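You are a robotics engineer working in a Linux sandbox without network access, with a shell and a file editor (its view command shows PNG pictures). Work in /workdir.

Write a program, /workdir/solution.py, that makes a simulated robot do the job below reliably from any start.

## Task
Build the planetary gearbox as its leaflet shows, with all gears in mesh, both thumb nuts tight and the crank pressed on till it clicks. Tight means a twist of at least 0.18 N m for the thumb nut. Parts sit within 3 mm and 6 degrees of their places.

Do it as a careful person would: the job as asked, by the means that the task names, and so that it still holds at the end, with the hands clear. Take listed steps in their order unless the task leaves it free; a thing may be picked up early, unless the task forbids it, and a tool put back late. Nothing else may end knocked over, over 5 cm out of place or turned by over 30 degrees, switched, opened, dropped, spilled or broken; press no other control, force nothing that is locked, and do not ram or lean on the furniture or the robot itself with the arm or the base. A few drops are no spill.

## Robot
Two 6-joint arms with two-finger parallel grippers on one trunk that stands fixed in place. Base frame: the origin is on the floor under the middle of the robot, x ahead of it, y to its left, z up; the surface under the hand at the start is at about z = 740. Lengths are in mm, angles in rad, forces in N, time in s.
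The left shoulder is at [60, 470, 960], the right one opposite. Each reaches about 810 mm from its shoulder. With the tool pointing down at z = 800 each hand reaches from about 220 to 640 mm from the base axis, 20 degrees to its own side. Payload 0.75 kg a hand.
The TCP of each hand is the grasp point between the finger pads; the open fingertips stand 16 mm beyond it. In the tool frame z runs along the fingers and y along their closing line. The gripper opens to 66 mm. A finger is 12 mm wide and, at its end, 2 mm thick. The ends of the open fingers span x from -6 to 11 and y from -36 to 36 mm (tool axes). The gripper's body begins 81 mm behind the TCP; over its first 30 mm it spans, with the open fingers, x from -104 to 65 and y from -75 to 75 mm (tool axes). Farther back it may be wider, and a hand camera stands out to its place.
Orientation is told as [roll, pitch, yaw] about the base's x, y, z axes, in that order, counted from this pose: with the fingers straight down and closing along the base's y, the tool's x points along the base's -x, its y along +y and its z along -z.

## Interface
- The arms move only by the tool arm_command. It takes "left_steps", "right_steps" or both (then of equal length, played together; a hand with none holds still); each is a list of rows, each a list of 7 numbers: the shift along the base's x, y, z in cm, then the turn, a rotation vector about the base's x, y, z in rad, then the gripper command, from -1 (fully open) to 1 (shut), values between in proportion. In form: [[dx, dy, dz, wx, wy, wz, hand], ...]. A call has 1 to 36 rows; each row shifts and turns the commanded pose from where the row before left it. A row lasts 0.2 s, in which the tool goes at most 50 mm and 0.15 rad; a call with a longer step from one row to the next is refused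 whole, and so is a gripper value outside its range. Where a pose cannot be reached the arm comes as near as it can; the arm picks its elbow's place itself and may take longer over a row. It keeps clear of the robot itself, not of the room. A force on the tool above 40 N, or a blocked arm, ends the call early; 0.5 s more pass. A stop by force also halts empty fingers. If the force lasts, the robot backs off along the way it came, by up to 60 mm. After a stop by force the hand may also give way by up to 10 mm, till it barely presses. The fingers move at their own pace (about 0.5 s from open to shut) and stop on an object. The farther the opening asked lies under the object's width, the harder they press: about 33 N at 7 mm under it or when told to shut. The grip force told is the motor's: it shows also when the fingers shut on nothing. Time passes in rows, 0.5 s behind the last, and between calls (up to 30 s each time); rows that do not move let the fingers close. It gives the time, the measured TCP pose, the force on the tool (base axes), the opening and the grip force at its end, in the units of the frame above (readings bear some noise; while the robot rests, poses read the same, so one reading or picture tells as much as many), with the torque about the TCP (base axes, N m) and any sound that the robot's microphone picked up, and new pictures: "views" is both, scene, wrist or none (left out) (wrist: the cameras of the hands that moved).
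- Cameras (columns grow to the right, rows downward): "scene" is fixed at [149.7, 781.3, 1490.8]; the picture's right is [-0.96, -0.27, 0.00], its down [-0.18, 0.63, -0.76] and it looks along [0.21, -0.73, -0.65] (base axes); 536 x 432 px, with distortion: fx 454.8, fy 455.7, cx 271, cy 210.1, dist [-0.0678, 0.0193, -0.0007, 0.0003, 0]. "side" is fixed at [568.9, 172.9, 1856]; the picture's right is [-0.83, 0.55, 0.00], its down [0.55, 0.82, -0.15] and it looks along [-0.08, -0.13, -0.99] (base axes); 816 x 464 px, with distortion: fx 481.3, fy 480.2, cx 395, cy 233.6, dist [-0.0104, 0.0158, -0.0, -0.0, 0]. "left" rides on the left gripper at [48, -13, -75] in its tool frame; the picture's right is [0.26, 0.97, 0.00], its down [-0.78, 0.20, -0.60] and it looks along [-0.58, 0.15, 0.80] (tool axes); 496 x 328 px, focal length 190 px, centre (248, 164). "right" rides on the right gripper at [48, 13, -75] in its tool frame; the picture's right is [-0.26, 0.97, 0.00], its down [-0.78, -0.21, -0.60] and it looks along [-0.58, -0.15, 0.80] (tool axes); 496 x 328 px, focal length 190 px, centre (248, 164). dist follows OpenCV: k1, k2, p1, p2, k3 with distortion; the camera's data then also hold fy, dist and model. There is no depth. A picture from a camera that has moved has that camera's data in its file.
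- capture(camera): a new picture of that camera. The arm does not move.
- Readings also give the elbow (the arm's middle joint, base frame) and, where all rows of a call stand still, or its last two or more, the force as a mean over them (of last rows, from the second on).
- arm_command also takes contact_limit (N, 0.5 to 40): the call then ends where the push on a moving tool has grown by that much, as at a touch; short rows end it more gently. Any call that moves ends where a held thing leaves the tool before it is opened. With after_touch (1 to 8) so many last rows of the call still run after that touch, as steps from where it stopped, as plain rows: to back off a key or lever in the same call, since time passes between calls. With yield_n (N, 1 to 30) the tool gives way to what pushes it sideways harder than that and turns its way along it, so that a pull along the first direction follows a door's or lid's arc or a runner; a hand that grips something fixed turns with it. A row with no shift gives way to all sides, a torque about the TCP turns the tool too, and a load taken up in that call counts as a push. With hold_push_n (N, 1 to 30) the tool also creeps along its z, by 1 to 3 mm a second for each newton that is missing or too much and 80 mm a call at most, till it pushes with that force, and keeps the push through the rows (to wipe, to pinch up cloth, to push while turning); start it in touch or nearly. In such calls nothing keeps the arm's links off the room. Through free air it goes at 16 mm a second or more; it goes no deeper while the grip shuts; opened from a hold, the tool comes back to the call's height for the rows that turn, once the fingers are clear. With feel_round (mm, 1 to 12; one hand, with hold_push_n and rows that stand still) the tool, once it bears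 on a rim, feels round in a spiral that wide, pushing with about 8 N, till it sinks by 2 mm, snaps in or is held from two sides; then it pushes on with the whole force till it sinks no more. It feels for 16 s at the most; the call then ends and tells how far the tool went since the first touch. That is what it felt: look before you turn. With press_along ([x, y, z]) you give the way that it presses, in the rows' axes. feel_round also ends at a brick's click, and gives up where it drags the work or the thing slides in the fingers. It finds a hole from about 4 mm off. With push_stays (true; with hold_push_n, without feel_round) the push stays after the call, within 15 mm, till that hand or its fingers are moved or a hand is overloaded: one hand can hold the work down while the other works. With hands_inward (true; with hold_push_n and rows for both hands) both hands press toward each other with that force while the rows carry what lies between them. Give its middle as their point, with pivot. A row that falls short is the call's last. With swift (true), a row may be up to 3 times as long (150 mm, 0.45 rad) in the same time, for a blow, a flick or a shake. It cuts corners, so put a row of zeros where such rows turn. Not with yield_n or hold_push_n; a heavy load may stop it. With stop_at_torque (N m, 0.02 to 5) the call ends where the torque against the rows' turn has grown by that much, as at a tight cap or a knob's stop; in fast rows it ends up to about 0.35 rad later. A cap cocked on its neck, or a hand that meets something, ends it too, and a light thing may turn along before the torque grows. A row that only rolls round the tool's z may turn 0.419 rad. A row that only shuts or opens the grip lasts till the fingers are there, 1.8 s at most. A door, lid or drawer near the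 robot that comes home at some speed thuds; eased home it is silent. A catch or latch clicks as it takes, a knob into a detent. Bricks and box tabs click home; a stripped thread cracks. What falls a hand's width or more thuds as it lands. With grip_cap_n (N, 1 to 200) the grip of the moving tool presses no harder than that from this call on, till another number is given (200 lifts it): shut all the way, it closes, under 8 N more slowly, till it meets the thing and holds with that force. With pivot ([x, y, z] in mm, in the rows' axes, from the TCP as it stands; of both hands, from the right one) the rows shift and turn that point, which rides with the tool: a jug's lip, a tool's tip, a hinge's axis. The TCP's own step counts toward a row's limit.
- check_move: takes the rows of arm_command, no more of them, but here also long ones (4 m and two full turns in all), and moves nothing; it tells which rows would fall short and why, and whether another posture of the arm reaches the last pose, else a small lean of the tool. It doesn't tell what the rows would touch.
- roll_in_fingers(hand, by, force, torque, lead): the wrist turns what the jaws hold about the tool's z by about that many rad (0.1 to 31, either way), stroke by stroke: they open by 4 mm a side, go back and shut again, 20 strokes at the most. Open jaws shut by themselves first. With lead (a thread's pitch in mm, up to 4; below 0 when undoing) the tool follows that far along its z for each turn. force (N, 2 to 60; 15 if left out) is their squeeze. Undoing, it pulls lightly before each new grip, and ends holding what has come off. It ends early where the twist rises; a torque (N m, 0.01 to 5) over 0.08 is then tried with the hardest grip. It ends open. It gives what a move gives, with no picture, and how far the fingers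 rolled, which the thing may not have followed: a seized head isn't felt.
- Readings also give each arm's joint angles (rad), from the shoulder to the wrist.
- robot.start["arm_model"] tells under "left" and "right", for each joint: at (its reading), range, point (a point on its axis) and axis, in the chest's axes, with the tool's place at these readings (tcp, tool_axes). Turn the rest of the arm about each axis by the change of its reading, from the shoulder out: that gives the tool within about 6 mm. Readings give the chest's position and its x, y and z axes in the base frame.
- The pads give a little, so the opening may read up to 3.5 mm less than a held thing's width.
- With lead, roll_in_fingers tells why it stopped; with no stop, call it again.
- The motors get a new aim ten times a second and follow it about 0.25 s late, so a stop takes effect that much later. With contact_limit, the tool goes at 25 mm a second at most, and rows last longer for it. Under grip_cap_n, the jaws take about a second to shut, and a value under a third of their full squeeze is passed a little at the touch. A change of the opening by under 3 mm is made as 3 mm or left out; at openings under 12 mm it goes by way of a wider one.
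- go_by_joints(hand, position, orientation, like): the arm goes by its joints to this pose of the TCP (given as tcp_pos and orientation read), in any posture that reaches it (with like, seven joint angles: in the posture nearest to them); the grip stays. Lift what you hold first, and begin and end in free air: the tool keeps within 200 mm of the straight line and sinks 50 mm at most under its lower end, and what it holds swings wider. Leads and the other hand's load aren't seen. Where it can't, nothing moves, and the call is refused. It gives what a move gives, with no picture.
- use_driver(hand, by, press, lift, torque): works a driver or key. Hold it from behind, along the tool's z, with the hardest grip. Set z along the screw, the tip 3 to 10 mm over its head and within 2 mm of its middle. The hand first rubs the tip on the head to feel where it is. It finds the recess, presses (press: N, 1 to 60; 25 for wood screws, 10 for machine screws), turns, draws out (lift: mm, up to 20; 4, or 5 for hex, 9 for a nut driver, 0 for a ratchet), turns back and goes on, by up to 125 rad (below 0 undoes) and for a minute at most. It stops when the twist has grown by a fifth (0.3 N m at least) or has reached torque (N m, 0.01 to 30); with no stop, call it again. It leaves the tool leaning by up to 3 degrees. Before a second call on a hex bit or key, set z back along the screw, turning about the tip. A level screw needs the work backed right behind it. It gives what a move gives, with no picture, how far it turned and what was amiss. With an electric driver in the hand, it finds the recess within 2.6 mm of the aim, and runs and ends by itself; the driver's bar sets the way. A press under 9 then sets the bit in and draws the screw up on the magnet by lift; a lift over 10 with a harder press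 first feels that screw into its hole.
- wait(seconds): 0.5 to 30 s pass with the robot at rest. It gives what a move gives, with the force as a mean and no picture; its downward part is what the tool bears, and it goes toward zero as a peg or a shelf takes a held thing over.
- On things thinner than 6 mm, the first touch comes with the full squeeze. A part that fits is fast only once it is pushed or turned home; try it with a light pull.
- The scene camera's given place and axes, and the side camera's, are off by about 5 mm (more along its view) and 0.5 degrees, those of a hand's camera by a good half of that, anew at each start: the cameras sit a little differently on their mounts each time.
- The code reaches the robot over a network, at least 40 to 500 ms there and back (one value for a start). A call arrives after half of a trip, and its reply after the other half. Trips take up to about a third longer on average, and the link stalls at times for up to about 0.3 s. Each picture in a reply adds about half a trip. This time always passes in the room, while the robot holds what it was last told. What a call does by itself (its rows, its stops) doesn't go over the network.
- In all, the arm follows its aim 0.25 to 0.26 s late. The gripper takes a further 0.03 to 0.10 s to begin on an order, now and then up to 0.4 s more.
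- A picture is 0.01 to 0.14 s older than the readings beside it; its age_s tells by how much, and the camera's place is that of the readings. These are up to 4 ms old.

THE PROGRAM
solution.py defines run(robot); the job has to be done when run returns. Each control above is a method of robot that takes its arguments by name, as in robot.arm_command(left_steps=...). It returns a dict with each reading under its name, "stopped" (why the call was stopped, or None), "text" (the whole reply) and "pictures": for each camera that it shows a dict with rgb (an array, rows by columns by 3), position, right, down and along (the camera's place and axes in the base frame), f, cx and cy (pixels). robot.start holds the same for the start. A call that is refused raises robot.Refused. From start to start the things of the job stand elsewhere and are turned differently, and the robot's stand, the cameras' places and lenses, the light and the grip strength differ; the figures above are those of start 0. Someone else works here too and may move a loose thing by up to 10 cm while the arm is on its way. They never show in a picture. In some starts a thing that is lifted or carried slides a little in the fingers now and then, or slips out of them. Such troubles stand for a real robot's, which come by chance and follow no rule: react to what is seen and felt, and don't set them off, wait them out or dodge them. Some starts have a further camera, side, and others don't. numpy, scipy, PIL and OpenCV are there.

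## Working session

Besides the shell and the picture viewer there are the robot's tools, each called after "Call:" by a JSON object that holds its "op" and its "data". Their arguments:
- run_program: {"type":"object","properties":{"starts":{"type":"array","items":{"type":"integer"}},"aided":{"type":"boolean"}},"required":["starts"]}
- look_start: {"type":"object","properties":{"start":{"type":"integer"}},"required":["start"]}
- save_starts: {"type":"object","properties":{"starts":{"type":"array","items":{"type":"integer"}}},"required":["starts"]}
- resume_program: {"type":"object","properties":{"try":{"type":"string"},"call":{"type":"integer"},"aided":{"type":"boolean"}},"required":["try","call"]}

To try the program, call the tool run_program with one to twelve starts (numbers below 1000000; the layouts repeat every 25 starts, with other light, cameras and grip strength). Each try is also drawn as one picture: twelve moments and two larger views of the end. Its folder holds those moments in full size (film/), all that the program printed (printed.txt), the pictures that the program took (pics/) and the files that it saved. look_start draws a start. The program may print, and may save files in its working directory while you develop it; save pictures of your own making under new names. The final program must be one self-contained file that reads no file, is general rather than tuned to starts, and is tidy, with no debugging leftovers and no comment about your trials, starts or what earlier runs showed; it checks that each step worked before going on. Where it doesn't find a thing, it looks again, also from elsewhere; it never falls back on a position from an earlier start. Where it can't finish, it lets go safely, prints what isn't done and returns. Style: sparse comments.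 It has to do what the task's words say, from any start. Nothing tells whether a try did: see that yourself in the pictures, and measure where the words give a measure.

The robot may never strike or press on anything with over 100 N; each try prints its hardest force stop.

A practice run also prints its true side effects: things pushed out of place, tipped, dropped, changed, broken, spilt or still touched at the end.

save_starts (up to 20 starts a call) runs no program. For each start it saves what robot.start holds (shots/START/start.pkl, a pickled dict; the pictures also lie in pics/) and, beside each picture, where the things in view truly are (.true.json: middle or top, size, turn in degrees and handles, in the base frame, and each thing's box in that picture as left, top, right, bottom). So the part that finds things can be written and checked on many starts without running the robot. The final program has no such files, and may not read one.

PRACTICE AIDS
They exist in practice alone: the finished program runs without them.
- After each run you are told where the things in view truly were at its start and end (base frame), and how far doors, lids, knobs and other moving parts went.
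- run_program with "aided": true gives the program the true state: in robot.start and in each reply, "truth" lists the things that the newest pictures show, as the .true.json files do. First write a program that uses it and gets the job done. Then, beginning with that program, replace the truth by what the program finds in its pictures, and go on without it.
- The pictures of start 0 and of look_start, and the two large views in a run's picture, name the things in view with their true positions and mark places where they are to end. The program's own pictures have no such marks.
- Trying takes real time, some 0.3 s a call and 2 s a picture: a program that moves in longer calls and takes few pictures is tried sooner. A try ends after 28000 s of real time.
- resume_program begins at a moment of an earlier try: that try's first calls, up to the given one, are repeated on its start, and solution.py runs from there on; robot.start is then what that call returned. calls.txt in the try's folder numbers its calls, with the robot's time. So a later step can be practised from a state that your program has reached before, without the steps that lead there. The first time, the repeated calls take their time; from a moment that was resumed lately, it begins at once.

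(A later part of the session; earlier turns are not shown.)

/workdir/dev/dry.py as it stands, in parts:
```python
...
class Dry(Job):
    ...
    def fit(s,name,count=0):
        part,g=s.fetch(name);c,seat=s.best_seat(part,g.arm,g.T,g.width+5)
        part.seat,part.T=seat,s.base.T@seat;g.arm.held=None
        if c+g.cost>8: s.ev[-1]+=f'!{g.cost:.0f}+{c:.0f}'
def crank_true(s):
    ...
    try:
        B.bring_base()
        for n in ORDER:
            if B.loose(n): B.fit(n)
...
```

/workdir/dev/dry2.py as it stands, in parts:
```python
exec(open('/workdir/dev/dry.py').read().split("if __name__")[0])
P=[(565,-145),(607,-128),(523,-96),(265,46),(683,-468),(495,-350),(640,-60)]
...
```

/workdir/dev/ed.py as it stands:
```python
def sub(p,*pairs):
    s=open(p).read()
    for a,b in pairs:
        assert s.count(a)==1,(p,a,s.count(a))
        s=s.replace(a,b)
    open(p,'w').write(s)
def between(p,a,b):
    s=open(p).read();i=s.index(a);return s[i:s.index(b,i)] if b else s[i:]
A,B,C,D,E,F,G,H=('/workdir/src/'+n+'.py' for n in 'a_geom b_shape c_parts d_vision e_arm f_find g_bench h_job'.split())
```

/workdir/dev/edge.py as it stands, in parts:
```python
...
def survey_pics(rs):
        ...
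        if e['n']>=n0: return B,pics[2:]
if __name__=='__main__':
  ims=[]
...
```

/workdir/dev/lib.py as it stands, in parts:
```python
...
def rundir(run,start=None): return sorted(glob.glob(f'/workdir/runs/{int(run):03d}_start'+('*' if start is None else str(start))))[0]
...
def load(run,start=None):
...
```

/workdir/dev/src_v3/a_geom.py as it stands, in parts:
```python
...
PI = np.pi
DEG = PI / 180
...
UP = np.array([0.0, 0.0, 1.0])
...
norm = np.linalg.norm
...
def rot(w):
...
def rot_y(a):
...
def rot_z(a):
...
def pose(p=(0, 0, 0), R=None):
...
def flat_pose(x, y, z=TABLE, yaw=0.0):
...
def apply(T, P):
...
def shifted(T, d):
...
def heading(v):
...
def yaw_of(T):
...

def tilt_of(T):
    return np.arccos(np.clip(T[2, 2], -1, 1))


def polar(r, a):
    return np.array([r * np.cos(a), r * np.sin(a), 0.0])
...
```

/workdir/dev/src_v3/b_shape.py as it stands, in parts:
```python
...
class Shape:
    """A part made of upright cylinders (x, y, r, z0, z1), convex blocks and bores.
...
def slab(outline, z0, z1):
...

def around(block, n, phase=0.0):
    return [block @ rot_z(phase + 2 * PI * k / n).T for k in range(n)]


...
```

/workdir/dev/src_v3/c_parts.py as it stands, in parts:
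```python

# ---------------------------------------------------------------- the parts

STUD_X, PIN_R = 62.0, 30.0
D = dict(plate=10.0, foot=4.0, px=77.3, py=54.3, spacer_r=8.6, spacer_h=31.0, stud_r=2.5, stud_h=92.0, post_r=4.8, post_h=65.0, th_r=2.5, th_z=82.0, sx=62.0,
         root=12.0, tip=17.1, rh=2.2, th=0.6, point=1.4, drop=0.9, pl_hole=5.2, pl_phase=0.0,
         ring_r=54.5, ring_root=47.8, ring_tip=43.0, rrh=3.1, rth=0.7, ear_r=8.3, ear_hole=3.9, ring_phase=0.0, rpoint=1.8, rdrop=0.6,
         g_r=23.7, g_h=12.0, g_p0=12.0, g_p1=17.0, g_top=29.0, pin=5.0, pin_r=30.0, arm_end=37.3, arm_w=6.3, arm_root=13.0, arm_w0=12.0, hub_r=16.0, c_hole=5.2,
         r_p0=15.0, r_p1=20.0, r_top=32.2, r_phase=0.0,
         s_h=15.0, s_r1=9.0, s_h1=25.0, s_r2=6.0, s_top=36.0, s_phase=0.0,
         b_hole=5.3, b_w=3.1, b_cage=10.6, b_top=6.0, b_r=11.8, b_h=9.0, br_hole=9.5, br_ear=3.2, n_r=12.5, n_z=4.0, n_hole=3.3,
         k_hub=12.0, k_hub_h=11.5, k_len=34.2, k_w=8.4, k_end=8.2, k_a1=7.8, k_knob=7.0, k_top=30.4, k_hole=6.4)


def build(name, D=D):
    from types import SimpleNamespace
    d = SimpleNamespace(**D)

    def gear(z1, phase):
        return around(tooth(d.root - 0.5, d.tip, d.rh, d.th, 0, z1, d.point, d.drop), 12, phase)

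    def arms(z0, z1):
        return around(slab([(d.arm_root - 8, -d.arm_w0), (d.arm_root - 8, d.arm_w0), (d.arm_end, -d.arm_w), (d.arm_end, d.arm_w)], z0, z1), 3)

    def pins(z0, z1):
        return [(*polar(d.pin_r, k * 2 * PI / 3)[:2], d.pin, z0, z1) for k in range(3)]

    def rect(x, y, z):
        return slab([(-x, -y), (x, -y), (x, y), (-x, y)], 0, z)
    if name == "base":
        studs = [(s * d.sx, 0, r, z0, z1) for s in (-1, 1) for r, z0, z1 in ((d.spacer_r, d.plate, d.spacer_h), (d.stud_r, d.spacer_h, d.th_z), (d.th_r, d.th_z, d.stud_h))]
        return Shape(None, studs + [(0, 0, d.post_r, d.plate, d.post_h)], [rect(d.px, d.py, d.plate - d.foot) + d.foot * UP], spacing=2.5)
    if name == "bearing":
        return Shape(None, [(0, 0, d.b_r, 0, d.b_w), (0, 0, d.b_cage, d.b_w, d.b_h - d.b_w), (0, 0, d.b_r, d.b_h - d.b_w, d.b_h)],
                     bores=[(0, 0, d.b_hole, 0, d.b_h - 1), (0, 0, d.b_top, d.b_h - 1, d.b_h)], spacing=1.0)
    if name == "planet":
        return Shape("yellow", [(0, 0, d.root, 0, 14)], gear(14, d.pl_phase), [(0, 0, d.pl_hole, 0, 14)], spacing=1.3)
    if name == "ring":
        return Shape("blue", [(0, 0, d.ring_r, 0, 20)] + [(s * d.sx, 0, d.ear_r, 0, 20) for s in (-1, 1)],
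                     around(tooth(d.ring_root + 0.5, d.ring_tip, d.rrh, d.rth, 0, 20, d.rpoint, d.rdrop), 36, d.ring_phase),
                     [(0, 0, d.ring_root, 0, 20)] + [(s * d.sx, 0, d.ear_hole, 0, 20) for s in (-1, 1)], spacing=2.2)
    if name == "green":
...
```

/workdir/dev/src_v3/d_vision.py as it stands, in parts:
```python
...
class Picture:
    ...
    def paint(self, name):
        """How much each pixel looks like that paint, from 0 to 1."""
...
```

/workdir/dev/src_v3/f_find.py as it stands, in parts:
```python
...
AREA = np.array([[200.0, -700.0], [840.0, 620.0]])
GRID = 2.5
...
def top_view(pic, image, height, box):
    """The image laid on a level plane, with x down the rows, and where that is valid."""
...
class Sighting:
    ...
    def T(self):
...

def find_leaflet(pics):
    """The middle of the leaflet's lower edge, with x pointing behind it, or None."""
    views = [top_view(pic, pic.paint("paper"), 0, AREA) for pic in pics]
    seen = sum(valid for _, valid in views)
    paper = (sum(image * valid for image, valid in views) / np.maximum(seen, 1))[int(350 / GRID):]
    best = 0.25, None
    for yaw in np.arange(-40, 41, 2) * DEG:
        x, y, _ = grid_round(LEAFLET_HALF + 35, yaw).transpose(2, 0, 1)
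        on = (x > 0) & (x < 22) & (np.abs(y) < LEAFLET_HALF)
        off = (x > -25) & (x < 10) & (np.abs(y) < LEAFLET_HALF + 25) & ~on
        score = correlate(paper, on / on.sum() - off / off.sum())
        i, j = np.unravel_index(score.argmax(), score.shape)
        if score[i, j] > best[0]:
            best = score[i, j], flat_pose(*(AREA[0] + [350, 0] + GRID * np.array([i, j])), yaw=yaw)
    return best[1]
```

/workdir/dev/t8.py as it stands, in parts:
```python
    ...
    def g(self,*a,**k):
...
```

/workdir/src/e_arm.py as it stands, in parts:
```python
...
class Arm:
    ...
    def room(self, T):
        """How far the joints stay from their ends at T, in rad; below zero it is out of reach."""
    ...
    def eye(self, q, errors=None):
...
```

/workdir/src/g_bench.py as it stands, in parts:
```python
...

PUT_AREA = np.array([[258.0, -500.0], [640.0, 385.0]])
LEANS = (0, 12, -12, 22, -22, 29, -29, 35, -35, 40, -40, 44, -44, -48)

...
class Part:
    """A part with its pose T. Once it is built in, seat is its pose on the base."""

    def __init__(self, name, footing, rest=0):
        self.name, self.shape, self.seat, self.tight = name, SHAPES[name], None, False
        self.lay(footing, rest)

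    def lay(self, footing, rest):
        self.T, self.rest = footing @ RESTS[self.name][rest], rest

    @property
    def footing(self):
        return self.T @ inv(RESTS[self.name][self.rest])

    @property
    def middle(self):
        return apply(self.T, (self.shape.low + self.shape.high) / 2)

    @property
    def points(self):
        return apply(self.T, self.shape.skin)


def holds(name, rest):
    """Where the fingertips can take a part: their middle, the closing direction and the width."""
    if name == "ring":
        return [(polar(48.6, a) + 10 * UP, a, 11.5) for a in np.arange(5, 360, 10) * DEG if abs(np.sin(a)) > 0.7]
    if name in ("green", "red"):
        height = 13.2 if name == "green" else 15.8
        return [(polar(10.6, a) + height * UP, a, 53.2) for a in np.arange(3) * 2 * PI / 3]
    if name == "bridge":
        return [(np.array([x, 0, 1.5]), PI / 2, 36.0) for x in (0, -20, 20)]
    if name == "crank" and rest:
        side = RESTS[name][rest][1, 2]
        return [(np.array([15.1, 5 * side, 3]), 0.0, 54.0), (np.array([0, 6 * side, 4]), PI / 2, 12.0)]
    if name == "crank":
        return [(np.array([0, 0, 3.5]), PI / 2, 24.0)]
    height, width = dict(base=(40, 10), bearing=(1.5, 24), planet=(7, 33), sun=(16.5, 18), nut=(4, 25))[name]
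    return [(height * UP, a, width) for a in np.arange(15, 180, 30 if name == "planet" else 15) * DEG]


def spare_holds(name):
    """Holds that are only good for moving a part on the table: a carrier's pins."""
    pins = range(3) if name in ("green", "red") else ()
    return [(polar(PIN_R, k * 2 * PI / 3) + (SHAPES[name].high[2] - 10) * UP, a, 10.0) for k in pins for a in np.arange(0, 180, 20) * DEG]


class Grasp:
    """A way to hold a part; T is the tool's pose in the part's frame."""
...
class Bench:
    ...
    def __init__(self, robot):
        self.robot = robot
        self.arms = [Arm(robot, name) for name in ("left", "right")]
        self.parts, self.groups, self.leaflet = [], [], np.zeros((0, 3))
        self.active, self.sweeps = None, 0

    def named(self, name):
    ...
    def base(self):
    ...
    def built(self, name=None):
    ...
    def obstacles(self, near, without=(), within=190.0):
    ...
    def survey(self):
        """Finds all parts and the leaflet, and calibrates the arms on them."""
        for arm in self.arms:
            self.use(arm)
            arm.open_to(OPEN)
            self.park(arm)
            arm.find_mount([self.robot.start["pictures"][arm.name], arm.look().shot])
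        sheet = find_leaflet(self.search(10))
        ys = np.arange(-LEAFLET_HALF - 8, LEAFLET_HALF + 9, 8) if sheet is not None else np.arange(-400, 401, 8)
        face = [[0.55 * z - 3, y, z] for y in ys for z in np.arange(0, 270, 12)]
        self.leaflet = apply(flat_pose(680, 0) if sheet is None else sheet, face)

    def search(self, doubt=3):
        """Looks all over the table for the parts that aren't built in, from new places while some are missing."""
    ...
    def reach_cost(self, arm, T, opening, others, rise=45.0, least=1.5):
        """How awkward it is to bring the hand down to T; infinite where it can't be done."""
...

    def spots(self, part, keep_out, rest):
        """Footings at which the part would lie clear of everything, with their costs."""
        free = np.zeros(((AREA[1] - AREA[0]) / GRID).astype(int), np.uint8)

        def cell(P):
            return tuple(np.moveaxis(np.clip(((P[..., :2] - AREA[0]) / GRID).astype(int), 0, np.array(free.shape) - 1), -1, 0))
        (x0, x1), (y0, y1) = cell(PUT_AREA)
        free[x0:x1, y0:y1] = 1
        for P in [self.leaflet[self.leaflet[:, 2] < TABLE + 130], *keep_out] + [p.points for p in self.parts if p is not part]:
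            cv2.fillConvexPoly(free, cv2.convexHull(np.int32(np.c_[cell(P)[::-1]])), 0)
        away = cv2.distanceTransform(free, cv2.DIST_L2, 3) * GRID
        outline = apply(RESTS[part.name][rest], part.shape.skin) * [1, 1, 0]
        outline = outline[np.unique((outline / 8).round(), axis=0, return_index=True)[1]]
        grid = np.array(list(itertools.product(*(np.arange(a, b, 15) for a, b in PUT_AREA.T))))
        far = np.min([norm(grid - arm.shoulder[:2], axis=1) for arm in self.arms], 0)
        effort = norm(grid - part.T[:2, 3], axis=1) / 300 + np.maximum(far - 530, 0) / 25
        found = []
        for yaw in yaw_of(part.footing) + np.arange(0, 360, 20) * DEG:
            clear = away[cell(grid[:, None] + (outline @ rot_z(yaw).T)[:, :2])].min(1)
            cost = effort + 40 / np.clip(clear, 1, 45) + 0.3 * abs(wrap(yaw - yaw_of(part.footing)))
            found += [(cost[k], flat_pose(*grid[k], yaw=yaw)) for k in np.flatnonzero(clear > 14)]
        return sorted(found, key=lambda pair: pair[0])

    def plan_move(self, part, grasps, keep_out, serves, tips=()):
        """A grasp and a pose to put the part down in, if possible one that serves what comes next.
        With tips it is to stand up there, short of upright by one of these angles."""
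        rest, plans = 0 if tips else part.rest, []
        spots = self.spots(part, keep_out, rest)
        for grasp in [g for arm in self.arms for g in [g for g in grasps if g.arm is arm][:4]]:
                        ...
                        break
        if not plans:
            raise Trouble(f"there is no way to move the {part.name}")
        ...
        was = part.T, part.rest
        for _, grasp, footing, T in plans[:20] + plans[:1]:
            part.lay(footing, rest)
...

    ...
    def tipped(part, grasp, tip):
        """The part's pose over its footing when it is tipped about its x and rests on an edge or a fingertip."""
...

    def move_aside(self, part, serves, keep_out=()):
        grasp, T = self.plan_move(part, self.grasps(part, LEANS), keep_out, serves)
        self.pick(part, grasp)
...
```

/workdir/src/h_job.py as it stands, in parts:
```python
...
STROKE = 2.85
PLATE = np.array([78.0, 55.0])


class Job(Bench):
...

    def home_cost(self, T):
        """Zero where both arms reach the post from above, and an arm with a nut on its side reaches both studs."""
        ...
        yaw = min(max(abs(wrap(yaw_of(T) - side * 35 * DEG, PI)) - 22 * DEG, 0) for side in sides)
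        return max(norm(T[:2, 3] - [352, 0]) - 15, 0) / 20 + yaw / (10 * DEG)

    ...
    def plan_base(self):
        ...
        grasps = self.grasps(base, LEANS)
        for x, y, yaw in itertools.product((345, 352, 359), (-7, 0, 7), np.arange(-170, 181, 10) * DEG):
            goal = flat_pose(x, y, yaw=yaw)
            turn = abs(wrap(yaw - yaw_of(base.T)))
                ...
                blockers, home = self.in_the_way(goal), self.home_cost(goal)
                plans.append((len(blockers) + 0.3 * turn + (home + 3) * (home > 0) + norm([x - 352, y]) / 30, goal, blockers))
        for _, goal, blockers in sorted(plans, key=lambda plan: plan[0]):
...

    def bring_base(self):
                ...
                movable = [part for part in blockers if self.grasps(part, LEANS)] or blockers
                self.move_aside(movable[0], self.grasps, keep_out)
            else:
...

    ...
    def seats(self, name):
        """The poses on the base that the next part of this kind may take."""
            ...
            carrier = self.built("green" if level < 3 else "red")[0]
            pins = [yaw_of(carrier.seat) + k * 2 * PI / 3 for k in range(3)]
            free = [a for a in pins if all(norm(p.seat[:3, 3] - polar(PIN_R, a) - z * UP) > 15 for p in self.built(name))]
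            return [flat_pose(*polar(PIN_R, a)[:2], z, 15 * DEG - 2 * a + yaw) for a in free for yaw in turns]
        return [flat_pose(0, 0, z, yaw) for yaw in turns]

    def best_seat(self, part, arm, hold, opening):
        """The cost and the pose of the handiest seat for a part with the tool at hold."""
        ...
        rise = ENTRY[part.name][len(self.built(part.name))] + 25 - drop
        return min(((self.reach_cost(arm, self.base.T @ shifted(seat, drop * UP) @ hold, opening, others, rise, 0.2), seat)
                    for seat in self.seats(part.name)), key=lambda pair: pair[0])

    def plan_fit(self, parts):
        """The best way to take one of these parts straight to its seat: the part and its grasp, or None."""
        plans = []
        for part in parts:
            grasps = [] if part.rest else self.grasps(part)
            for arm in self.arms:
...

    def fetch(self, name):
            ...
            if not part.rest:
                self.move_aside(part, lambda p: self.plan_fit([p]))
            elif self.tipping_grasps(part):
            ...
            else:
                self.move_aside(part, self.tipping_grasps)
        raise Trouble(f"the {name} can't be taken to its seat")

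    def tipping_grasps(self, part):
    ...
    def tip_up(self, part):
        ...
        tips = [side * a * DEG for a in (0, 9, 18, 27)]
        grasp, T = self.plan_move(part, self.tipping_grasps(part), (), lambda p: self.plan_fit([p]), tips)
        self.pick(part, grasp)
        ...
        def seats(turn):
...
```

```bash
cd /workdir; cp -r src dev/src_v4; cat > /tmp/e.py <<'EOF'
exec(open('/workdir/dev/ed.py').read())
sub(F,('''def find_leaflet(pics):
    """The middle of the leaflet's lower edge, with x pointing behind it, or None."""
    views = [top_view(pic, pic.paint("paper"), 0, AREA) for pic in pics]
    seen = sum(valid for _, valid in views)
    paper = (sum(image * valid for image, valid in views) / np.maximum(seen, 1))[int(350 / GRID):]
''','''def mosaic(pics, paint, box):
    views = [top_view(pic, pic.paint(paint), 0, box) for pic in pics]
    return sum(image * valid for image, valid in views) / np.maximum(sum(valid for _, valid in views), 1)


def find_edge(pics):
    """The x of the table's near edge."""
    box = np.array([[200.0, -260.0], [360.0, 260.0]])
    bare = np.percentile(mosaic(pics, "table", box), 60, axis=1)
    return box[0, 0] + GRID * np.flatnonzero(np.r_[True, bare < 0.5 * bare.max()])[-1]


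def find_leaflet(pics):
    """The middle of the leaflet's lower edge, with x pointing behind it, or None."""
    paper = mosaic(pics, "paper", AREA)[int(350 / GRID):]
'''))
EOF
python3 /tmp/e.py; cat > /tmp/t.py <<'EOF'
exec(open('/workdir/dev/edge.py').read().split("if __name__")[0])
for rs in sys.argv[1:]:
    B,pics=survey_pics(rs);box=np.array([[200.0, -260.0], [360.0, 260.0]]);b=np.percentile(mosaic(pics,'table',box),60,axis=1)
    P=np.vstack([p.points for p in B.parts]);C=np.array([p.middle for p in B.parts])
    print(rs,find_edge(pics),'parts',P[:,:2].min(0).round(),P[:,:2].max(0).round(),C[:,:2].min(0).round(),C[:,:2].max(0).round(),(b[::2]*9.9).astype(int).tolist().__str__().replace(', ',''))
EOF
python3 /tmp/t.py 31:1 31:2 31:3 32:4 32:5 32:6 32:7 32:8 32:9; cat dev/layouts.py
```

```text
31:1 240.0 parts [ 252. -523.] [683. 338.] [ 293. -481.] [667. 326.] [00000000999999999999999999999999]
31:2 245.0 parts [ 271. -337.] [721. 455.] [ 288. -321.] [690. 442.] [00000000099999999999999999999999]
31:3 247.5 parts [ 260. -502.] [710. 300.] [ 314. -463.] [693. 288.] [00000000039999999999999999999999]
32:4 297.5 parts [ 296. -443.] [750. 372.] [ 344. -426.] [733. 360.] [00000000000000000002999999999999]
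32:5 242.5 parts [ 268. -365.] [686. 456.] [ 285. -324.] [670. 444.] [00000000099999999999999999999999]
32:6 250.0 parts [ 256. -405.] [654. 437.] [ 294. -388.] [632. 424.] [00000000009999999999999999999999]
32:7 242.5 parts [ 251. -443.] [675. 322.] [ 308. -426.] [658. 304.] [00000000099999999999999999999999]
32:8 242.5 parts [ 248. -405.] [706. 416.] [ 278. -389.] [673. 404.] [00000000099999999999999999999999]
32:9 242.5 parts [ 260. -502.] [721. 325.] [ 272. -485.] [690. 312.] [00000000099999999999999999999999]
def layout(s):
    T={}
    for s2 in (s,s+25):
        got={}
        for f in glob.glob(f'/workdir/shots/{s2}/pics/*.true.json'):
            for t in json.load(open(f))['things']:
                if t['name'] in NAMES: got[(t['name'],tuple(t['centre']))]=t
        if len(got)>len(T): T=got
    return [(NAMES[t['name']],true_pose(t)[1] if t['tilt']<10 else flat_pose(*t['centre'][:2])) for t in T.values()]
```

```bash
cd /workdir; cat > /tmp/e.py <<'EOF'
exec(open('/workdir/dev/ed.py').read())
sub(G,('''PUT_AREA = np.array([[258.0, -500.0], [640.0, 385.0]])
''',''),
('''        self.active, self.sweeps = None, 0
''','''        self.active, self.put_area, self.sweeps = None, None, 0
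'''),
('''        """Finds all parts and the leaflet, and calibrates the arms on them."""''','''        """Finds all parts, the leaflet and the usable table, and calibrates the arms on the parts."""'''),
('''        sheet = find_leaflet(self.search(10))
''','''        pics = self.search(10)
        ys = np.vstack([self.base.points] + [part.points for part in self.parts])[:, 1]
        self.put_area = np.array([[find_edge(pics), ys.min() - 10], [640, ys.max() + 10]])
        sheet = find_leaflet(pics)
'''),
('cell(PUT_AREA)','cell(self.put_area)'),('in PUT_AREA.T','in self.put_area.T'))
sub(H,('''    def home_cost(self, T):''','''    @property
    def home(self):
        return np.array([max(352.0, self.put_area[0, 0] + 84), 0.0])

    def home_cost(self, T):'''),
('norm(T[:2, 3] - [352, 0]) - 15','norm(T[:2, 3] - self.home) - 15'),
('''itertools.product((345, 352, 359), (-7, 0, 7), np.arange(-170, 181, 10) * DEG):
            goal = flat_pose(x, y, yaw=yaw)''','''itertools.product((-6, 0, 6), (-7, 0, 7), np.arange(-170, 181, 10) * DEG):
            goal = flat_pose(*(self.home + [x, y]), yaw=yaw)'''),
('norm([x - 352, y]) / 30','norm([x, y]) / 30'))
sub('/workdir/dev/dry.py',('''    try:
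        B.bring_base()''','''    P=np.vstack([p.points for p in B.parts]);B.put_area=np.array([[float(os.environ.get('EDGE',245)),P[:,1].min()-10],[640,P[:,1].max()+10]])
    try:
        B.bring_base()'''))
EOF
python3 /tmp/e.py; nproc; (EDGE=297 python3 dev/dry.py 4 22 24 12 0 1 2 > /tmp/d1.txt & EDGE=297 python3 dev/dry.py 3 5 6 7 8 9 > /tmp/d2.txt; wait); cat /tmp/d1.txt /tmp/d2.txt
```

```text
2
4 17 14s (suL) (brL) [baser-22 -130] beL (grR-22) grR riL plR plR plR reR riL!6+3 plR (plR-12) plR (plR-40) (plR) (plR) (plR) (plR) FAIL the planet can't be taken to its seat
22 17 12s (riL) (brR) [baser-12 50] beR grR riL plR plR plR reR riL plR (plR-22) plR (plR-29) (plR) (plR) (plR) (plR) FAIL the planet can't be taken to its seat
24 17 17s (beR) (plR) (plL-12) (brL) [basel-40 -160] beR (grR-29) grR riL plR plL plR reR riL!5+4 plR (plR-12) plR (plR-40) plR suR brL nuL (nuL-12) nuL (crR21) crR
12 17 18s (reL) (plR) (brL) [basel-22 30] beR grR riL plR plR plR reL riL plR plR (plR-35) (plR) (plR) (plR) (plR) FAIL the planet can't be taken to its seat
0 17 19s (reR) (plR) (brR) [basel0 -140] beR (grR-22) grR riL plR plR plR reR riL plR (plL-12) plL (plR-29) plR suR brR nuL (nuL-22) nuL (crR29) crR
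1 17 13s (brR) [baser-12 -160] (beR-48) beR grR riL plR plR plR reL riL plR (plR-12) plR (plR-22) plR suR brR nuL nuL (crR29) crR
2 17 13s (brL) (crR) [basel0 -130] (beR-29) beR (grR-22) grR riL plR plR plR reR riL (plR-12) plR (plL-12) plL (plR-29) plR suL brL nuL (nuL-22) nuL (crR-44) crR
3 17 10s (brR) [baser-12 -130] (beR-44) beR grR riL plR plR plR reR!4+4 riL plR plR (plR-22) (plR) (plR) (plR) (plR) FAIL the planet can't be taken to its seat
5 17 11s (beR) (brL) [basel0 -130] beR grR riL plR plR (plR-22) plR reR riL (plR-22) plR (plL-29) plL (plR-40) plR suL brL nuL (nuL-22) nuL (crL-29) crL
6 17 15s (plR) [basel-12 50] (beL-35) beL grR riL plR plR plR (reR-29) reR riL plR plR (plR-12) (plR) (plR) (plR) (plR) FAIL the planet can't be taken to its seat
7 17 13s (brR) [basel-12 -140] beR grR riL plR plR plR (reL-29) reL riL plR plR (plR-12) (plR) (plR) (plR) (plR) FAIL the planet can't be taken to its seat
8 17 17s (reR) (brL) [basel-12 -140] beR (grR-12) grR riL plR plR plR reR riL plR (plR-12) plR (plR-12) (plR) (plR) (plR) (plR) FAIL the planet can't be taken to its seat
9 17 14s (brR) [baser-12 -130] beR grR riL plR plR plR (reR-29) reR riL plR plR (plR-22) (plR) (plR) (plR) (plR) FAIL the planet can't be taken to its seat
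```

```bash
cd /workdir; cat > /tmp/t.py <<'EOF'
exec(open('/workdir/dev/lib.py').read())
f=open(rundir(32,4)+'/log.pkl','rb');last=None
while True:
    try: e=pickle.load(f)
    except EOFError: break
    for t in (e.get('reply') or {}).get('truth') or []:
        if t['name']=='gearbox base':
            v=np.r_[t['centre'][:2],t['yaw'],t['tilt']*3]
            if last is None or np.abs(v-last).max()>2.5: print(e.get('n'),t['centre'],t['yaw'],t['tilt'],t.get('foot_top_z'));last=v
EOF
python3 /tmp/t.py; grep -E "STEP" runs/032_start4/notes.txt | tr '\n' ' '; ls runs/032_start4 | tr '\n' ' '
```

```text
None [521.0, -18.0, 786.0] -78.0 0 [740.0, 832.0]
96 [518.0, -21.0, 786.0] -78.0 0 [740.0, 832.0]
97 [521.0, -18.0, 793.0] -78.0 1 [745.0, 841.0]
98 [484.0, -16.0, 791.0] -92.0 0 [744.0, 837.0]
99 [448.0, -11.0, 789.0] -107.0 0 [743.0, 836.0]
100 [413.0, -9.0, 791.0] -121.0 1 [744.0, 838.0]
101 [379.0, -3.0, 794.0] -136.0 1 [747.0, 841.0]
102 [342.0, 3.0, 794.0] -150.0 1 [747.0, 841.0]
103 [345.0, 3.0, 796.0] -150.0 1 [749.0, 844.0]
104 [343.0, 3.0, 786.0] -150.0 0 [739.0, 833.0]
239 [342.0, 4.0, 786.0] -150.0 2 [737.0, 835.0]
240 [343.0, 3.0, 786.0] -150.0 0 [740.0, 832.0]
243 [342.0, 4.0, 786.0] -150.0 2 [737.0, 835.0]
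244 [343.0, 3.0, 786.0] -150.0 0 [740.0, 832.0]
549 [342.0, 3.0, 786.0] -151.0 2 [737.0, 835.0]
550 [343.0, 3.0, 786.0] -151.0 1 [738.0, 834.0]
551 [343.0, 3.0, 786.0] -151.0 0 [740.0, 833.0]
666 [344.0, 5.0, 786.0] -152.0 1 [739.0, 834.0]
667 [344.0, 5.0, 786.0] -152.0 0 [740.0, 832.0]
704 [344.0, 5.0, 786.0] -152.0 1 [739.0, 833.0]
705 [344.0, 5.0, 786.0] -152.0 0 [740.0, 832.0]
776 [342.0, 8.0, 786.0] -150.0 0 [740.0, 832.0]
806 [343.0, 18.0, 786.0] -152.0 1 [739.0, 834.0]
808 [344.0, 18.0, 786.0] -152.0 0 [740.0, 832.0]
831 [342.0, 19.0, 786.0] -153.0 1 [739.0, 833.0]
832 [343.0, 19.0, 786.0] -153.0 0 [740.0, 832.0]
843 [342.0, 19.0, 786.0] -153.0 1 [739.0, 833.0]
853 [344.0, 18.0, 786.0] -154.0 0 [740.0, 832.0]
868 [344.0, 18.0, 786.0] -154.0 1 [739.0, 833.0]
869 [344.0, 18.0, 786.0] -155.0 0 [740.0, 833.0]
871 [344.0, 18.0, 786.0] -155.0 1 [739.0, 833.0]
872 [344.0, 18.0, 786.0] -155.0 0 [740.0, 832.0]
889 [342.0, 19.0, 786.0] -158.0 0 [739.0, 833.0]
892 [340.0, 21.0, 786.0] -161.0 0 [739.0, 833.0]
895 [337.0, 24.0, 786.0] -164.0 0 [740.0, 832.0]
954 [335.0, 27.0, 785.0] -167.0 1 [738.0, 832.0]
985 [332.0, 29.0, 785.0] -170.0 1 [737.0, 833.0]
1030 [328.0, 29.0, 785.0] -172.0 1 [738.0, 832.0]
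1060 [324.0, 31.0, 785.0] -175.0 1 [737.0, 832.0]
[0] STEP 0 finding the parts [49] STEP 1 placing the base [108] STEP 2 the bearing [147] STEP 3 the green [202] STEP 4 the ring [249] STEP 5 the planet [289] STEP 6 the planet [331] STEP 7 the planet [372] STEP 8 the red [410] STEP 9 the ring [444] STEP 10 the planet [485] STEP 11 the planet [554] STEP 12 the planet [614] STEP 13 the sun [642] STEP 14 the bridge [673] STEP 15 the nut [707] STEP 16 tightening a nut [921] STEP 17 the nut [958] STEP 18 tightening a nut [1088] STEP 19 the crank [1150] STEP 20 pressing the crank on calls.txt film film.png log.pkl notes.txt pics printed.txt solution.py state108.pkl state1088.pkl state1150.pkl state1173.pkl state147.pkl state202.pkl state249.pkl state289.pkl state331.pkl state372.pkl state410.pkl state444.pkl state485.pkl state49.pkl state554.pkl state614.pkl state642.pkl state673.pkl state707.pkl state921.pkl state958.pkl 
```

```bash
cd /workdir; cat > /tmp/e.py <<'EOF'
exec(open('/workdir/dev/ed.py').read())
sub(H,('self.put_area[0, 0] + 84','self.put_area[0, 0] + 80'),
('''        return min(((self.reach_cost(arm, self.base.T @ shifted(seat, drop * UP) @ hold, opening, others, rise, 0.2), seat)
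                    for seat in self.seats(part.name)), key=lambda pair: pair[0])
''','''        return min(((self.reach_cost(arm, self.base.T @ shifted(seat, drop * UP) @ hold, opening, others, rise, 0.2)
                     + (part.name in CARRIERS) * self.pin_cost(seat), seat) for seat in self.seats(part.name)), key=lambda pair: pair[0])

    def pin_cost(self, seat):
        """Grows where a carrier would have a pin far from both arms."""
        pins = apply(self.base.T @ seat, PINS)[:, :2]
        return max(np.min([norm(pins - arm.shoulder[:2], axis=1) for arm in self.arms], 0).max() - 552, 0) / 3
'''),
('''            pins = [yaw_of(carrier.seat) + k * 2 * PI / 3 for k in range(3)]
            free = [a for a in pins if all(norm(p.seat[:3, 3] - polar(PIN_R, a) - z * UP) > 15 for p in self.built(name))]
            return [flat_pose(*polar(PIN_R, a)[:2], z, 15 * DEG - 2 * a + yaw) for a in free for yaw in turns]
''','''            pins = apply(flat_pose(0, 0, z, yaw_of(carrier.seat)), PINS)
            free = [pin for pin in pins if all(norm(p.seat[:3, 3] - pin) > 15 for p in self.built(name))]
            return [flat_pose(*pin, 15 * DEG - 2 * heading(pin) + yaw) for pin in free for yaw in turns]
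'''))
sub(G,('''    if name in ("green", "red"):
        height''','''    if name in CARRIERS:
        height'''),
('''    pins = range(3) if name in ("green", "red") else ()
    return [(polar(PIN_R, k * 2 * PI / 3) + (SHAPES[name].high[2] - 10) * UP, a, 10.0) for k in pins for a in np.arange(0, 180, 20) * DEG]''',
'''    pins = PINS if name in CARRIERS else ()
    return [(pin + (SHAPES[name].high[2] - 10) * UP, a, 10.0) for pin in pins for a in np.arange(0, 180, 20) * DEG]'''))
open(C,'w').write('''

# ---------------------------------------------------------------- the parts

STUD_X, STUD_TOP = 62.0, 92.0
PLATE = np.array([77.3, 54.3])
PINS = np.array([polar(30, k * 2 * PI / 3) for k in range(3)])
CARRIERS = ("green", "red")


def box(x, y, z0, z1):
    return slab([(-x, -y), (x, -y), (x, y), (-x, y)], z0, z1)


def teeth(height):
    return around(tooth(11.5, 17.1, 2.2, 0.6, height, 1.4, 0.9), 12)


def carrier_arms(z0, z1):
    return around(slab([(5, -12), (5, 12), (37.3, -6.3), (37.3, 6.3)], z0, z1), 3)


def pins(z0, z1):
    return [(x, y, 5, z0, z1) for x, y, _ in PINS]


def at_studs(r, z0, z1):
    return [(x, 0, r, z0, z1) for x in (-STUD_X, STUD_X)]


SHAPES = dict(
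    base=Shape(None, [*at_studs(8.6, 10, 31), *at_studs(2.5, 31, 82), *at_studs(2.5, 82, STUD_TOP), (0, 0, 4.8, 10, 65)],
               [box(*PLATE, 4, 10)], spacing=2.5),
    bearing=Shape(None, [(0, 0, 11.8, 0, 3.1), (0, 0, 10.6, 3.1, 5.9), (0, 0, 11.8, 5.9, 9)],
                  bores=[(0, 0, 5.3, 0, 8), (0, 0, 6, 8, 9)], spacing=1.0),
    planet=Shape("yellow", [(0, 0, 12, 0, 14)], teeth(14), [(0, 0, 5.2, 0, 14)], spacing=1.3),
    ring=Shape("blue", [(0, 0, 54.5, 0, 20), *at_studs(8.3, 0, 20)], around(tooth(48.3, 43, 3.1, 0.7, 20, 1.8, 0.6), 36),
               [(0, 0, 47.8, 0, 20), *at_studs(3.9, 0, 20)], spacing=2.2),
    green=Shape("green", [(0, 0, 23.7, 0, 12), (0, 0, 16, 12, 17)], carrier_arms(12, 17), [(0, 0, 5.2, 0, 17)], pins(17, 29)),
    red=Shape("red", [(0, 0, 12, 0, 15), (0, 0, 16, 15, 20)], carrier_arms(15, 20) + teeth(16), [(0, 0, 5.2, 0, 20)], pins(20, 32.2)),
    sun=Shape(None, [(0, 0, 12, 0, 15), (0, 0, 9, 15, 25), (0, 0, 6, 25, 36)], teeth(15), spacing=1.3),
    bridge=Shape("black", [], [box(72, 18, 0, 8)], [(0, 0, 9.5, 0, 8), *at_studs(3.2, 0, 8)], spacing=2.0),
    nut=Shape("black", [(0, 0, 12.5, 4, 14)], [], [(0, 0, 3.3, 0, 14)], [(0, 0, 8, 0, 4)], spacing=1.0),
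    crank=Shape("orange", [(0, 0, 12, 0, 11.5), (34.2, 0, 8.2, 0, 7.8), (34.2, 0, 7, 7.8, 30.4)],
                [slab([(8, -8.4), (8, 8.4), (34.2, -8.2), (34.2, 8.2)], 0, 7.8)], [(0, 0, 6.4, 0, 11.5)], spacing=1.2))
PERIOD = dict(base=PI, bearing=0, planet=PI / 6, ring=PI, green=2 * PI / 3, red=2 * PI / 3, sun=PI / 6, bridge=PI, nut=0, crank=2 * PI)
COUNT = dict(base=1, bearing=1, planet=6, ring=2, green=1, red=1, sun=1, bridge=1, nut=2, crank=1)
# How the parts can lie on the table: upright, but the crank also on either side.
RESTS = {name: [np.eye(4)] for name in SHAPES}
RESTS["crank"] += [pose([0, 0, 12], rot_y(6.8 * DEG) @ rot([side * 92 * DEG, 0, 0])) for side in (-1, 1)]
''')
sub(B,(between(B,'def around(',None),'''def around(block, n):
    return [block @ rot_z(2 * PI * k / n).T for k in range(n)]


def tooth(root, tip, root_half, tip_half, height, point, drop):
    """A tooth on the x axis, with pointed ends."""
    flanks = slab([(root, -root_half), (root, root_half), (tip, -tip_half), (tip, tip_half)], point, height - point)
    return np.vstack([flanks, [[root, 0, 0], [root, 0, height], [tip, 0, drop], [tip, 0, height - drop]]])
'''))
sub(A,('''def tilt_of(T):
    return np.arccos(np.clip(T[2, 2], -1, 1))


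''',''))
sub(H,('''PLATE = np.array([78.0, 55.0])
''',''))
sub(C,('def box(','def cuboid('),('[box(*PLATE','[cuboid(*PLATE'),('[box(72','[cuboid(72'),('def pins(','def at_pins('),(' pins(17',' at_pins(17'),(' pins(20',' at_pins(20'))
EOF
python3 /tmp/e.py; grep -n "tilt_of\|PIN_R" src/*.py dev/wrap.py dev/t8.py dev/ov.py dev/lib.py; cat > /tmp/t.py <<'EOF'
import glob
a={};b={}
exec(''.join(open(f).read() for f in sorted(glob.glob('/workdir/src/[a-c]_*.py'))),a)
exec(''.join(open(f).read() for f in sorted(glob.glob('/workdir/dev/src_v4/[a-c]_*.py'))),b)
for n in a['SHAPES']:
    A,B=a['SHAPES'][n],b['SHAPES'][n];print(n,A.edges.shape,B.edges.shape,A.solid.shape==B.solid.shape and (A.solid!=B.solid).sum())
EOF
python3 /tmp/t.py; (EDGE=297 python3 dev/dry.py 4 22 24 12 0 1 2 > /tmp/d1.txt & EDGE=297 python3 dev/dry.py 3 5 6 7 8 9 > /tmp/d2.txt; wait); cat /tmp/d1.txt /tmp/d2.txt
```

```text
base (518, 13) (518, 13) 0
bearing (399, 13) (399, 13) 0
planet (642, 13) (642, 13) 0
ring (2066, 13) (2066, 13) 0
green (500, 13) (500, 13) 0
red (827, 13) (827, 13) 0
sun (687, 13) (687, 13) 0
bridge (498, 13) (498, 13) 0
nut (246, 13) (246, 13) 0
crank (353, 13) (353, 13) 0
4 17 11s (suL) (brL) [baser-22 -130] beL (grR-22) grR riL plR plR plR!1+8 reR!2+7 riL plR (plR-12) plR (plR-40) (plR) (plR) (plR) (plR) FAIL the planet can't be taken to its seat
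22 17 9s (riL) (brR) [baser-12 50] beR grR riL plR plR plR!1+8 reR!1+7 riL plR (plR-22) plR (plR-29) (plR) (plR) (plR) (plR) FAIL the planet can't be taken to its seat
24 17 14s (beR) (plR) (plL-12) (brL) [basel-40 -160] beR (grR-29) grR riL plL plR plR!1+8 reR!1+7 riL plR (plR-12) plR (plR-40) (plR) (plR) (plR) (plR) FAIL the planet can't be taken to its seat
12 17 11s (reL) (plR) (brL) [basel-22 30] beR grR riL plR plR plR!1+8 reL riL plR plR (plR-35) (plR) (plR) (plR) (plR) FAIL the planet can't be taken to its seat
0 17 12s (reR) (plR) (brR) [basel0 -140] beR (grR-22) grR riL plR plR plR reR!1+7 riL plR (plL-12) plL (plR-29) plR suR brR nuL (nuL-22) nuL (crR29) crR
1 17 8s (brR) [baser-12 -160] (beR-48) beR grR riL plR plR plR!1+8 reL!2+7 riL plR (plR-12) plR (plR-22) (plR) (plR) (plR) (plR) FAIL the planet can't be taken to its seat
2 17 11s (brL) (crR) [basel0 -130] (beR-29) beR (grR-22) grR riL plR plR plR!1+8 reR!2+7 riL (plR-12) plR (plL-12) plL (plR-29) (plR) (plR) (plR) (plR) FAIL the planet can't be taken to its seat
3 17 9s (brR) [baser-12 -130] (beR-44) beR grR riL plR plR plR!1+8 reR!4+7 riL plR plR (plR-22) (plR) (plR) (plR) (plR) FAIL the planet can't be taken to its seat
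5 17 11s (beR) (brL) [basel0 -130] beR grR riL plR plR (plR-22) plR!1+8 reR!1+7 riL (plR-22) plR (plL-29) plL (plR-40) (plR) (plR) (plR) (plR) FAIL the planet can't be taken to its seat
6 17 9s (plR) [basel-12 50] (beL-35) beL grR riL plR plR (plR) (plR) (plR) (plR) (plR) FAIL the planet can't be taken to its seat
7 17 7s (brR) [basel-12 -140] beR grR riL plR plR plR (reL-29) reL!1+7 riL plR plR plR!5+7 suR brR nuL (nuL-22) nuL (crL29) crL
8 17 9s (reR) (brL) [basel-12 -140] beR (grR-12) grR riL plR plR plR reR!1+7 riL plR (plR-12) plR (plR-12) plR!1+7 suR brL nuL nuL (crL29) crL
9 17 8s (brR) [baser-12 -130] beR grR riL plR plR plR!1+8 (reR-29) reR!2+7 riL plR plR (plR-22) (plR) (plR) (plR) (plR) FAIL the planet can't be taken to its seat
```

```bash
cd /workdir; cat > /tmp/e.py <<'EOF'
exec(open('/workdir/dev/ed.py').read())
sub(G,(between(G,'    def spots(self','        free = np.zeros'),'''    def spots(self, part, keep_out, rest, takers):
        """Footings at which the part would lie clear of everything and near one of these arms, and their costs."""
'''),
("for arm in self.arms], 0)\n        effort","for arm in takers], 0)\n        effort"),
('''            found += [(cost[k], flat_pose(*grid[k], yaw=yaw)) for k in np.flatnonzero(clear > 14)]
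        return sorted(found, key=lambda pair: pair[0])
''','''            found += [(cost[k], flat_pose(*grid[k], yaw=yaw)) for k in np.flatnonzero((clear > 14) & (far < 610))]
        found.sort(key=lambda pair: pair[0])
        return np.reshape([footing for _, footing in found], (-1, 4, 4)), [cost for cost, _ in found]
'''),
(between(G,'    def plan_move(','        if not plans:'),'''    def plan_move(self, part, grasps, serves, takers, keep_out=(), tips=()):
        """A grasp and a pose to put the part down in, if possible one that serves what comes next.
        With tips it is to stand up there, short of upright by one of these angles."""
        rest, plans = 0 if tips else part.rest, []
        footings, costs = self.spots(part, keep_out, rest, takers)
        for grasp in {(g.arm, g.lean, bool(tips) and g): g for g in grasps[::-1]}.values():
            arm = grasp.arm
            for extra, way in [(5 * abs(tip), self.tipped(part, grasp, tip)) for tip in tips] or [(0, RESTS[part.name][rest])]:
                tools, taken = footings @ way @ grasp.T, []
                for k in np.flatnonzero(norm(tools[:, :3, 3] - 200 * tools[:, :3, 2] - arm.shoulder, axis=1) < 600):
                    T = tools[k]
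                    if all(norm(T - U) > 25 for U in taken) and arm.room(T) > 0.02:
                        cost = self.reach_cost(arm, T, grasp.opening, self.obstacles(T[:3, 3], [part]))
                        if cost < np.inf:
                            plans.append((grasp.cost + costs[k] + extra + cost, grasp, footings[k], footings[k] @ way))
                            taken.append(T)
                    if len(taken) > 3:
                        break
'''),
('plans[:20] + plans[:1]','plans[:40] + plans[:1]'),
('''    def move_aside(self, part, serves, keep_out=()):
        grasp, T = self.plan_move(part, self.grasps(part, LEANS), keep_out, serves)''','''    def move_aside(self, part, serves, takers, keep_out=()):
        grasp, T = self.plan_move(part, self.grasps(part, LEANS), serves, takers, keep_out)'''))
sub(H,('self.move_aside(movable[0], self.grasps, keep_out)','self.move_aside(movable[0], self.grasps, self.arms, keep_out)'),
('self.move_aside(part, lambda p: self.plan_fit([p]))','self.move_aside(part, lambda p: self.plan_fit([p]), self.takers(part))'),
('self.move_aside(part, self.tipping_grasps)','self.move_aside(part, self.tipping_grasps, self.arms)'),
('self.tipping_grasps(part), (), lambda p: self.plan_fit([p]), tips)','self.tipping_grasps(part), lambda p: self.plan_fit([p]), self.takers(part), tips=tips)'),
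('''    def plan_fit(self''','''    def takers(self, part):
        """The arms that could seat this part."""
        upright = Part(part.name, part.footing)
        grasps = [Grasp(arm, upright, middle, closing + flip, width, 0)
                  for arm in self.arms for middle, closing, width in holds(part.name, 0) for flip in (0, PI)]
        return [arm for arm in self.arms
                if any(self.best_seat(part, arm, g.T, g.width + 5)[0] < np.inf for g in grasps if g.arm is arm)] or self.arms

    def plan_fit(self'''))
EOF
python3 /tmp/e.py; (EDGE=297 python3 dev/dry.py 4 22 24 12 0 1 2 > /tmp/d1.txt & EDGE=297 python3 dev/dry.py 3 5 6 7 8 9 > /tmp/d2.txt; wait); cat /tmp/d1.txt /tmp/d2.txt
```

```text
4 17 15s (suL) (brL) [baser-22 -130] beL (grR-22) grR riL plR plR plR!1+8 reR!2+7 riL plR (plR-12) plR (plR-35) plL suL brL nuL nuL FAIL there is no way to move the crank
22 17 37s (riL) (brR) [baser-12 50] beR grR riL plR plR plR!1+8 reR!1+7 riL plR (plR-22) plR (plR-44) plL (suR-35) suR brR nuL nuL (crL) (crL21) crL
24 17 26s (beR) (plR) (plL-12) (brL) [basel-40 -160] beR (grR-29) grR riL plL plR plR!1+8 reR!1+7 riL plR (plR-12) plR (plR-40) plL suR brL nuL (nuL-12) nuL (crR21) crR
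12 17 86s (reL) (plR) (brL) [basel-22 30] beR grR riL plR plR plR!1+8 reL riL plR plR (plR-40) plL suR brL nuL nuL (crR) (crR21) crR
0 17 61s (reR) (plR) (brR) [basel0 -140] beR (grR-22) grR riL plR plR plR reR!1+7 riL plR (plL-12) plL (plR-29) plR suR brR nuL (nuL-22) nuL (crR29) crR
1 17 91s (brR) [baser-12 -160] (beR-44) beR grR riL plR plR plR!1+8 reL!2+7 riL plR (plR-12) plR (plR-35) plL suR brR nuL nuL (crR29) crR
2 17 66s (brL) (crR) [basel0 -130] (beR-29) beR (grR-22) grR riL plR plR plR!1+8 reR!2+7 riL (plR-12) plR (plL-12) plL (plL-35) plL suL brL nuL (nuL-22) nuL (crR-44) crR
3 17 79s (brR) [baser-12 -130] (beR-44) beR grR riL plR plR plR!1+8 reR!4+7 riL plR plR (plR-22) plL suR brR nuL nuL (crR21) crR
5 17 100s (beR) (brL) [basel0 -130] beR grR riL plR plR (plR-22) plR!1+8 reR!1+7 riL (plR-22) plR (plL-29) plL (plR-40) plL suL brL nuL (nuL-22) nuL (crL-44) crL
6 17 22s (plR) [basel-12 50] (beL-35) beL grR riL plR plR (plR-35) plL (reR-22) reR!1+8 riL plR plR (plR-48) plL suR brL nuL nuL (crR-29) crR
7 17 56s (brR) [basel-12 -140] beR grR riL plR plR plR (reL-29) reL!1+7 riL plR plR plR!5+7 suR brR nuL (nuL-22) nuL (crL29) crL
8 17 75s (reR) (brL) [basel-12 -140] beR (grR-12) grR riL plR plR plR reR!1+7 riL plR (plR-12) plR (plR-12) plR!1+7 suR brL nuL nuL (crL29) crL
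9 17 38s (brR) [baser-12 -130] beR grR riL plR plR plR!1+8 (reR-29) reR!2+7 riL plR plR (plR-35) plL suR brR nuL (nuL-22) nuL (crL-12) (crL-29) crL
```

```bash
cd /workdir; cat > /tmp/e.py <<'EOF'
exec(open('/workdir/dev/ed.py').read())
sub(G,('(g.arm, g.lean, bool(tips) and g): g','(g.arm, g.lean): g'),
('''                tools, taken = footings @ way @ grasp.T, []
                for k in np.flatnonzero(norm(tools[:, :3, 3] - 200 * tools[:, :3, 2] - arm.shoulder, axis=1) < 600):
                    T = tools[k]
                    if all(norm(T - U) > 25 for U in taken) and arm.room(T) > 0.02:
                        cost = self.reach_cost(arm, T, grasp.opening, self.obstacles(T[:3, 3], [part]))
                        if cost < np.inf:
                            plans.append((grasp.cost + costs[k] + extra + cost, grasp, footings[k], footings[k] @ way))
                            taken.append(T)
                    if len(taken) > 3:
                        break
''','''                tools, taken = footings @ way @ grasp.T, []
                near = np.flatnonzero(norm(tools[:, :3, 3] - 200 * tools[:, :3, 2] - arm.shoulder, axis=1) < 600)
                for k in np.r_[near[:60], near[60::len(near) // 100 + 1]]:
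                    T = tools[k]
                    if len(taken) < 4 and all(norm(T - U) > 25 for U in taken) and arm.room(T) > 0.02:
                        cost = self.reach_cost(arm, T, grasp.opening, self.obstacles(T[:3, 3], [part]))
                        if cost < np.inf:
                            plans.append((grasp.cost + costs[k] + extra + cost, grasp, footings[k], footings[k] @ way))
                            taken.append(T)
'''))
sub('/workdir/dev/dry.py',("        if c+g.cost>8: s.ev[-1]+=f'!{g.cost:.0f}+{c:.0f}'","        if c+g.cost>8: T=part.T@g.T;s.ev[-1]+=f'!{g.cost:.0f}+{c:.0f}(room{min(g.arm.room(T),g.arm.room(shifted(T,45*UP))):.2f},{s.pin_cost(seat) if name in CARRIERS else 0:.0f})'"))
EOF
python3 /tmp/e.py; sed 's/^if __name__/Job.pin_cost=lambda s,x:0\nif __name__/' dev/dry.py > /tmp/dry0.py; (EDGE=297 python3 dev/dry.py 4 22 24 12 1 6 > /tmp/d1.txt & EDGE=297 python3 /tmp/dry0.py 4 22 24 12 1 6 > /tmp/d2.txt; wait); cat /tmp/d1.txt /tmp/d2.txt; grep crank runs/032_start4/notes.txt | head -5
```

```text
4 17 7s (suL) (brL) [baser-22 -130] beL (grR-22) grR riL plR plR plR!1+8(room0.07,0) reR!2+7(room0.29,2) riL plR (plR-12) plR (plR-35) plL suL brL nuL nuL FAIL there is no way to move the crank
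22 17 9s (riL) (brR) [baser-12 50] beR grR riL plR plR plR!1+8(room0.07,0) reR!1+7(room0.29,2) riL plR (plR-22) plR (plR-29) plL (suR-35) suR brR nuL nuL (crL) (crL21) crL
24 17 10s (beR) (plR) (plL-12) (brL) [basel-40 -160] beR (grR-29) grR riL plL plR plR!1+8(room0.06,0) reR!1+7(room0.28,2) riL plR (plR-12) plR (plR-44) plL suR brL nuL (nuL-12) nuL (crR21) crR
12 17 11s (reL) (plR) (brL) [basel-22 30] beR grR riL plR plR plR!1+8(room0.07,0) reL riL plR plR (plR-40) plL suR brL nuL nuL (crR) (crR21) crR
1 17 10s (brR) [baser-12 -160] (beR-44) beR grR riL plR plR plR!1+8(room0.06,0) reL!2+7(room0.29,2) riL plR (plR-12) plR (plR-29) plL suR brR nuL nuL (crR29) crR
6 17 8s (plR) [basel-12 50] (beL-35) beL grR riL plR plR (plR-35) plL (reR-22) reR!1+8(room0.27,4) riL plR plR (plR-48) plL suR brL nuL nuL (crR-29) crR
4 17 7s (suL) (brL) [baser-22 -130] beL (grR-22) grR riL plR plR plR reR riL!6+3(room0.46,0) plR (plR-12) plR (plR-40) plR suL brL nuL nuL FAIL there is no way to move the crank
22 17 8s (riL) (brR) [baser-12 50] beR grR riL plR plR plR reR riL plR (plR-22) plR (plR-35) plR (suR-35) suR brR nuL nuL (crL) (crL21) crL
24 17 10s (beR) (plR) (plL-12) (brL) [basel-40 -160] beR (grR-29) grR riL plR plR plL reR riL plR (plR-12) plR (plR-35) plR suR brL nuL (nuL-12) nuL (crR21) crR
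12 17 12s (reL) (plR) (brL) [basel-22 30] beR grR riL plR plR plR reL riL plR plR (plR-35) plL suR brL nuL nuL (crR) (crR21) crR
1 17 9s (brR) [baser-12 -160] (beR-44) beR grR riL plR plR plR reL riL plR (plR-12) plR (plR-22) plR suR brR nuL nuL (crR29) crR
6 17 6s (plR) [basel-12 50] (beL-35) beL grR riL plR plR plR (reR-22) reR riL plR plR (plR-48) plL suR brL nuL nuL (crR-29) crR
[49] crank [(2, array([ 393.3, -272.8]), -100)] leaflet [ 734.  -203.5  740. ] [780.  234.1 740. ]
[1088] STEP 19 the crank
[1103] pick crank right lean 29 at [ 392.4 -270.6  752.2] w 52.2 cost 4.1
[1109] lower crank short -0.6 miss [1.3 1.3] F [-7.5 -5.2  7. ]
[1126] pick crank right lean 0 at [ 396.4 -245.2  739.6] w 22.9 cost 1.2
```

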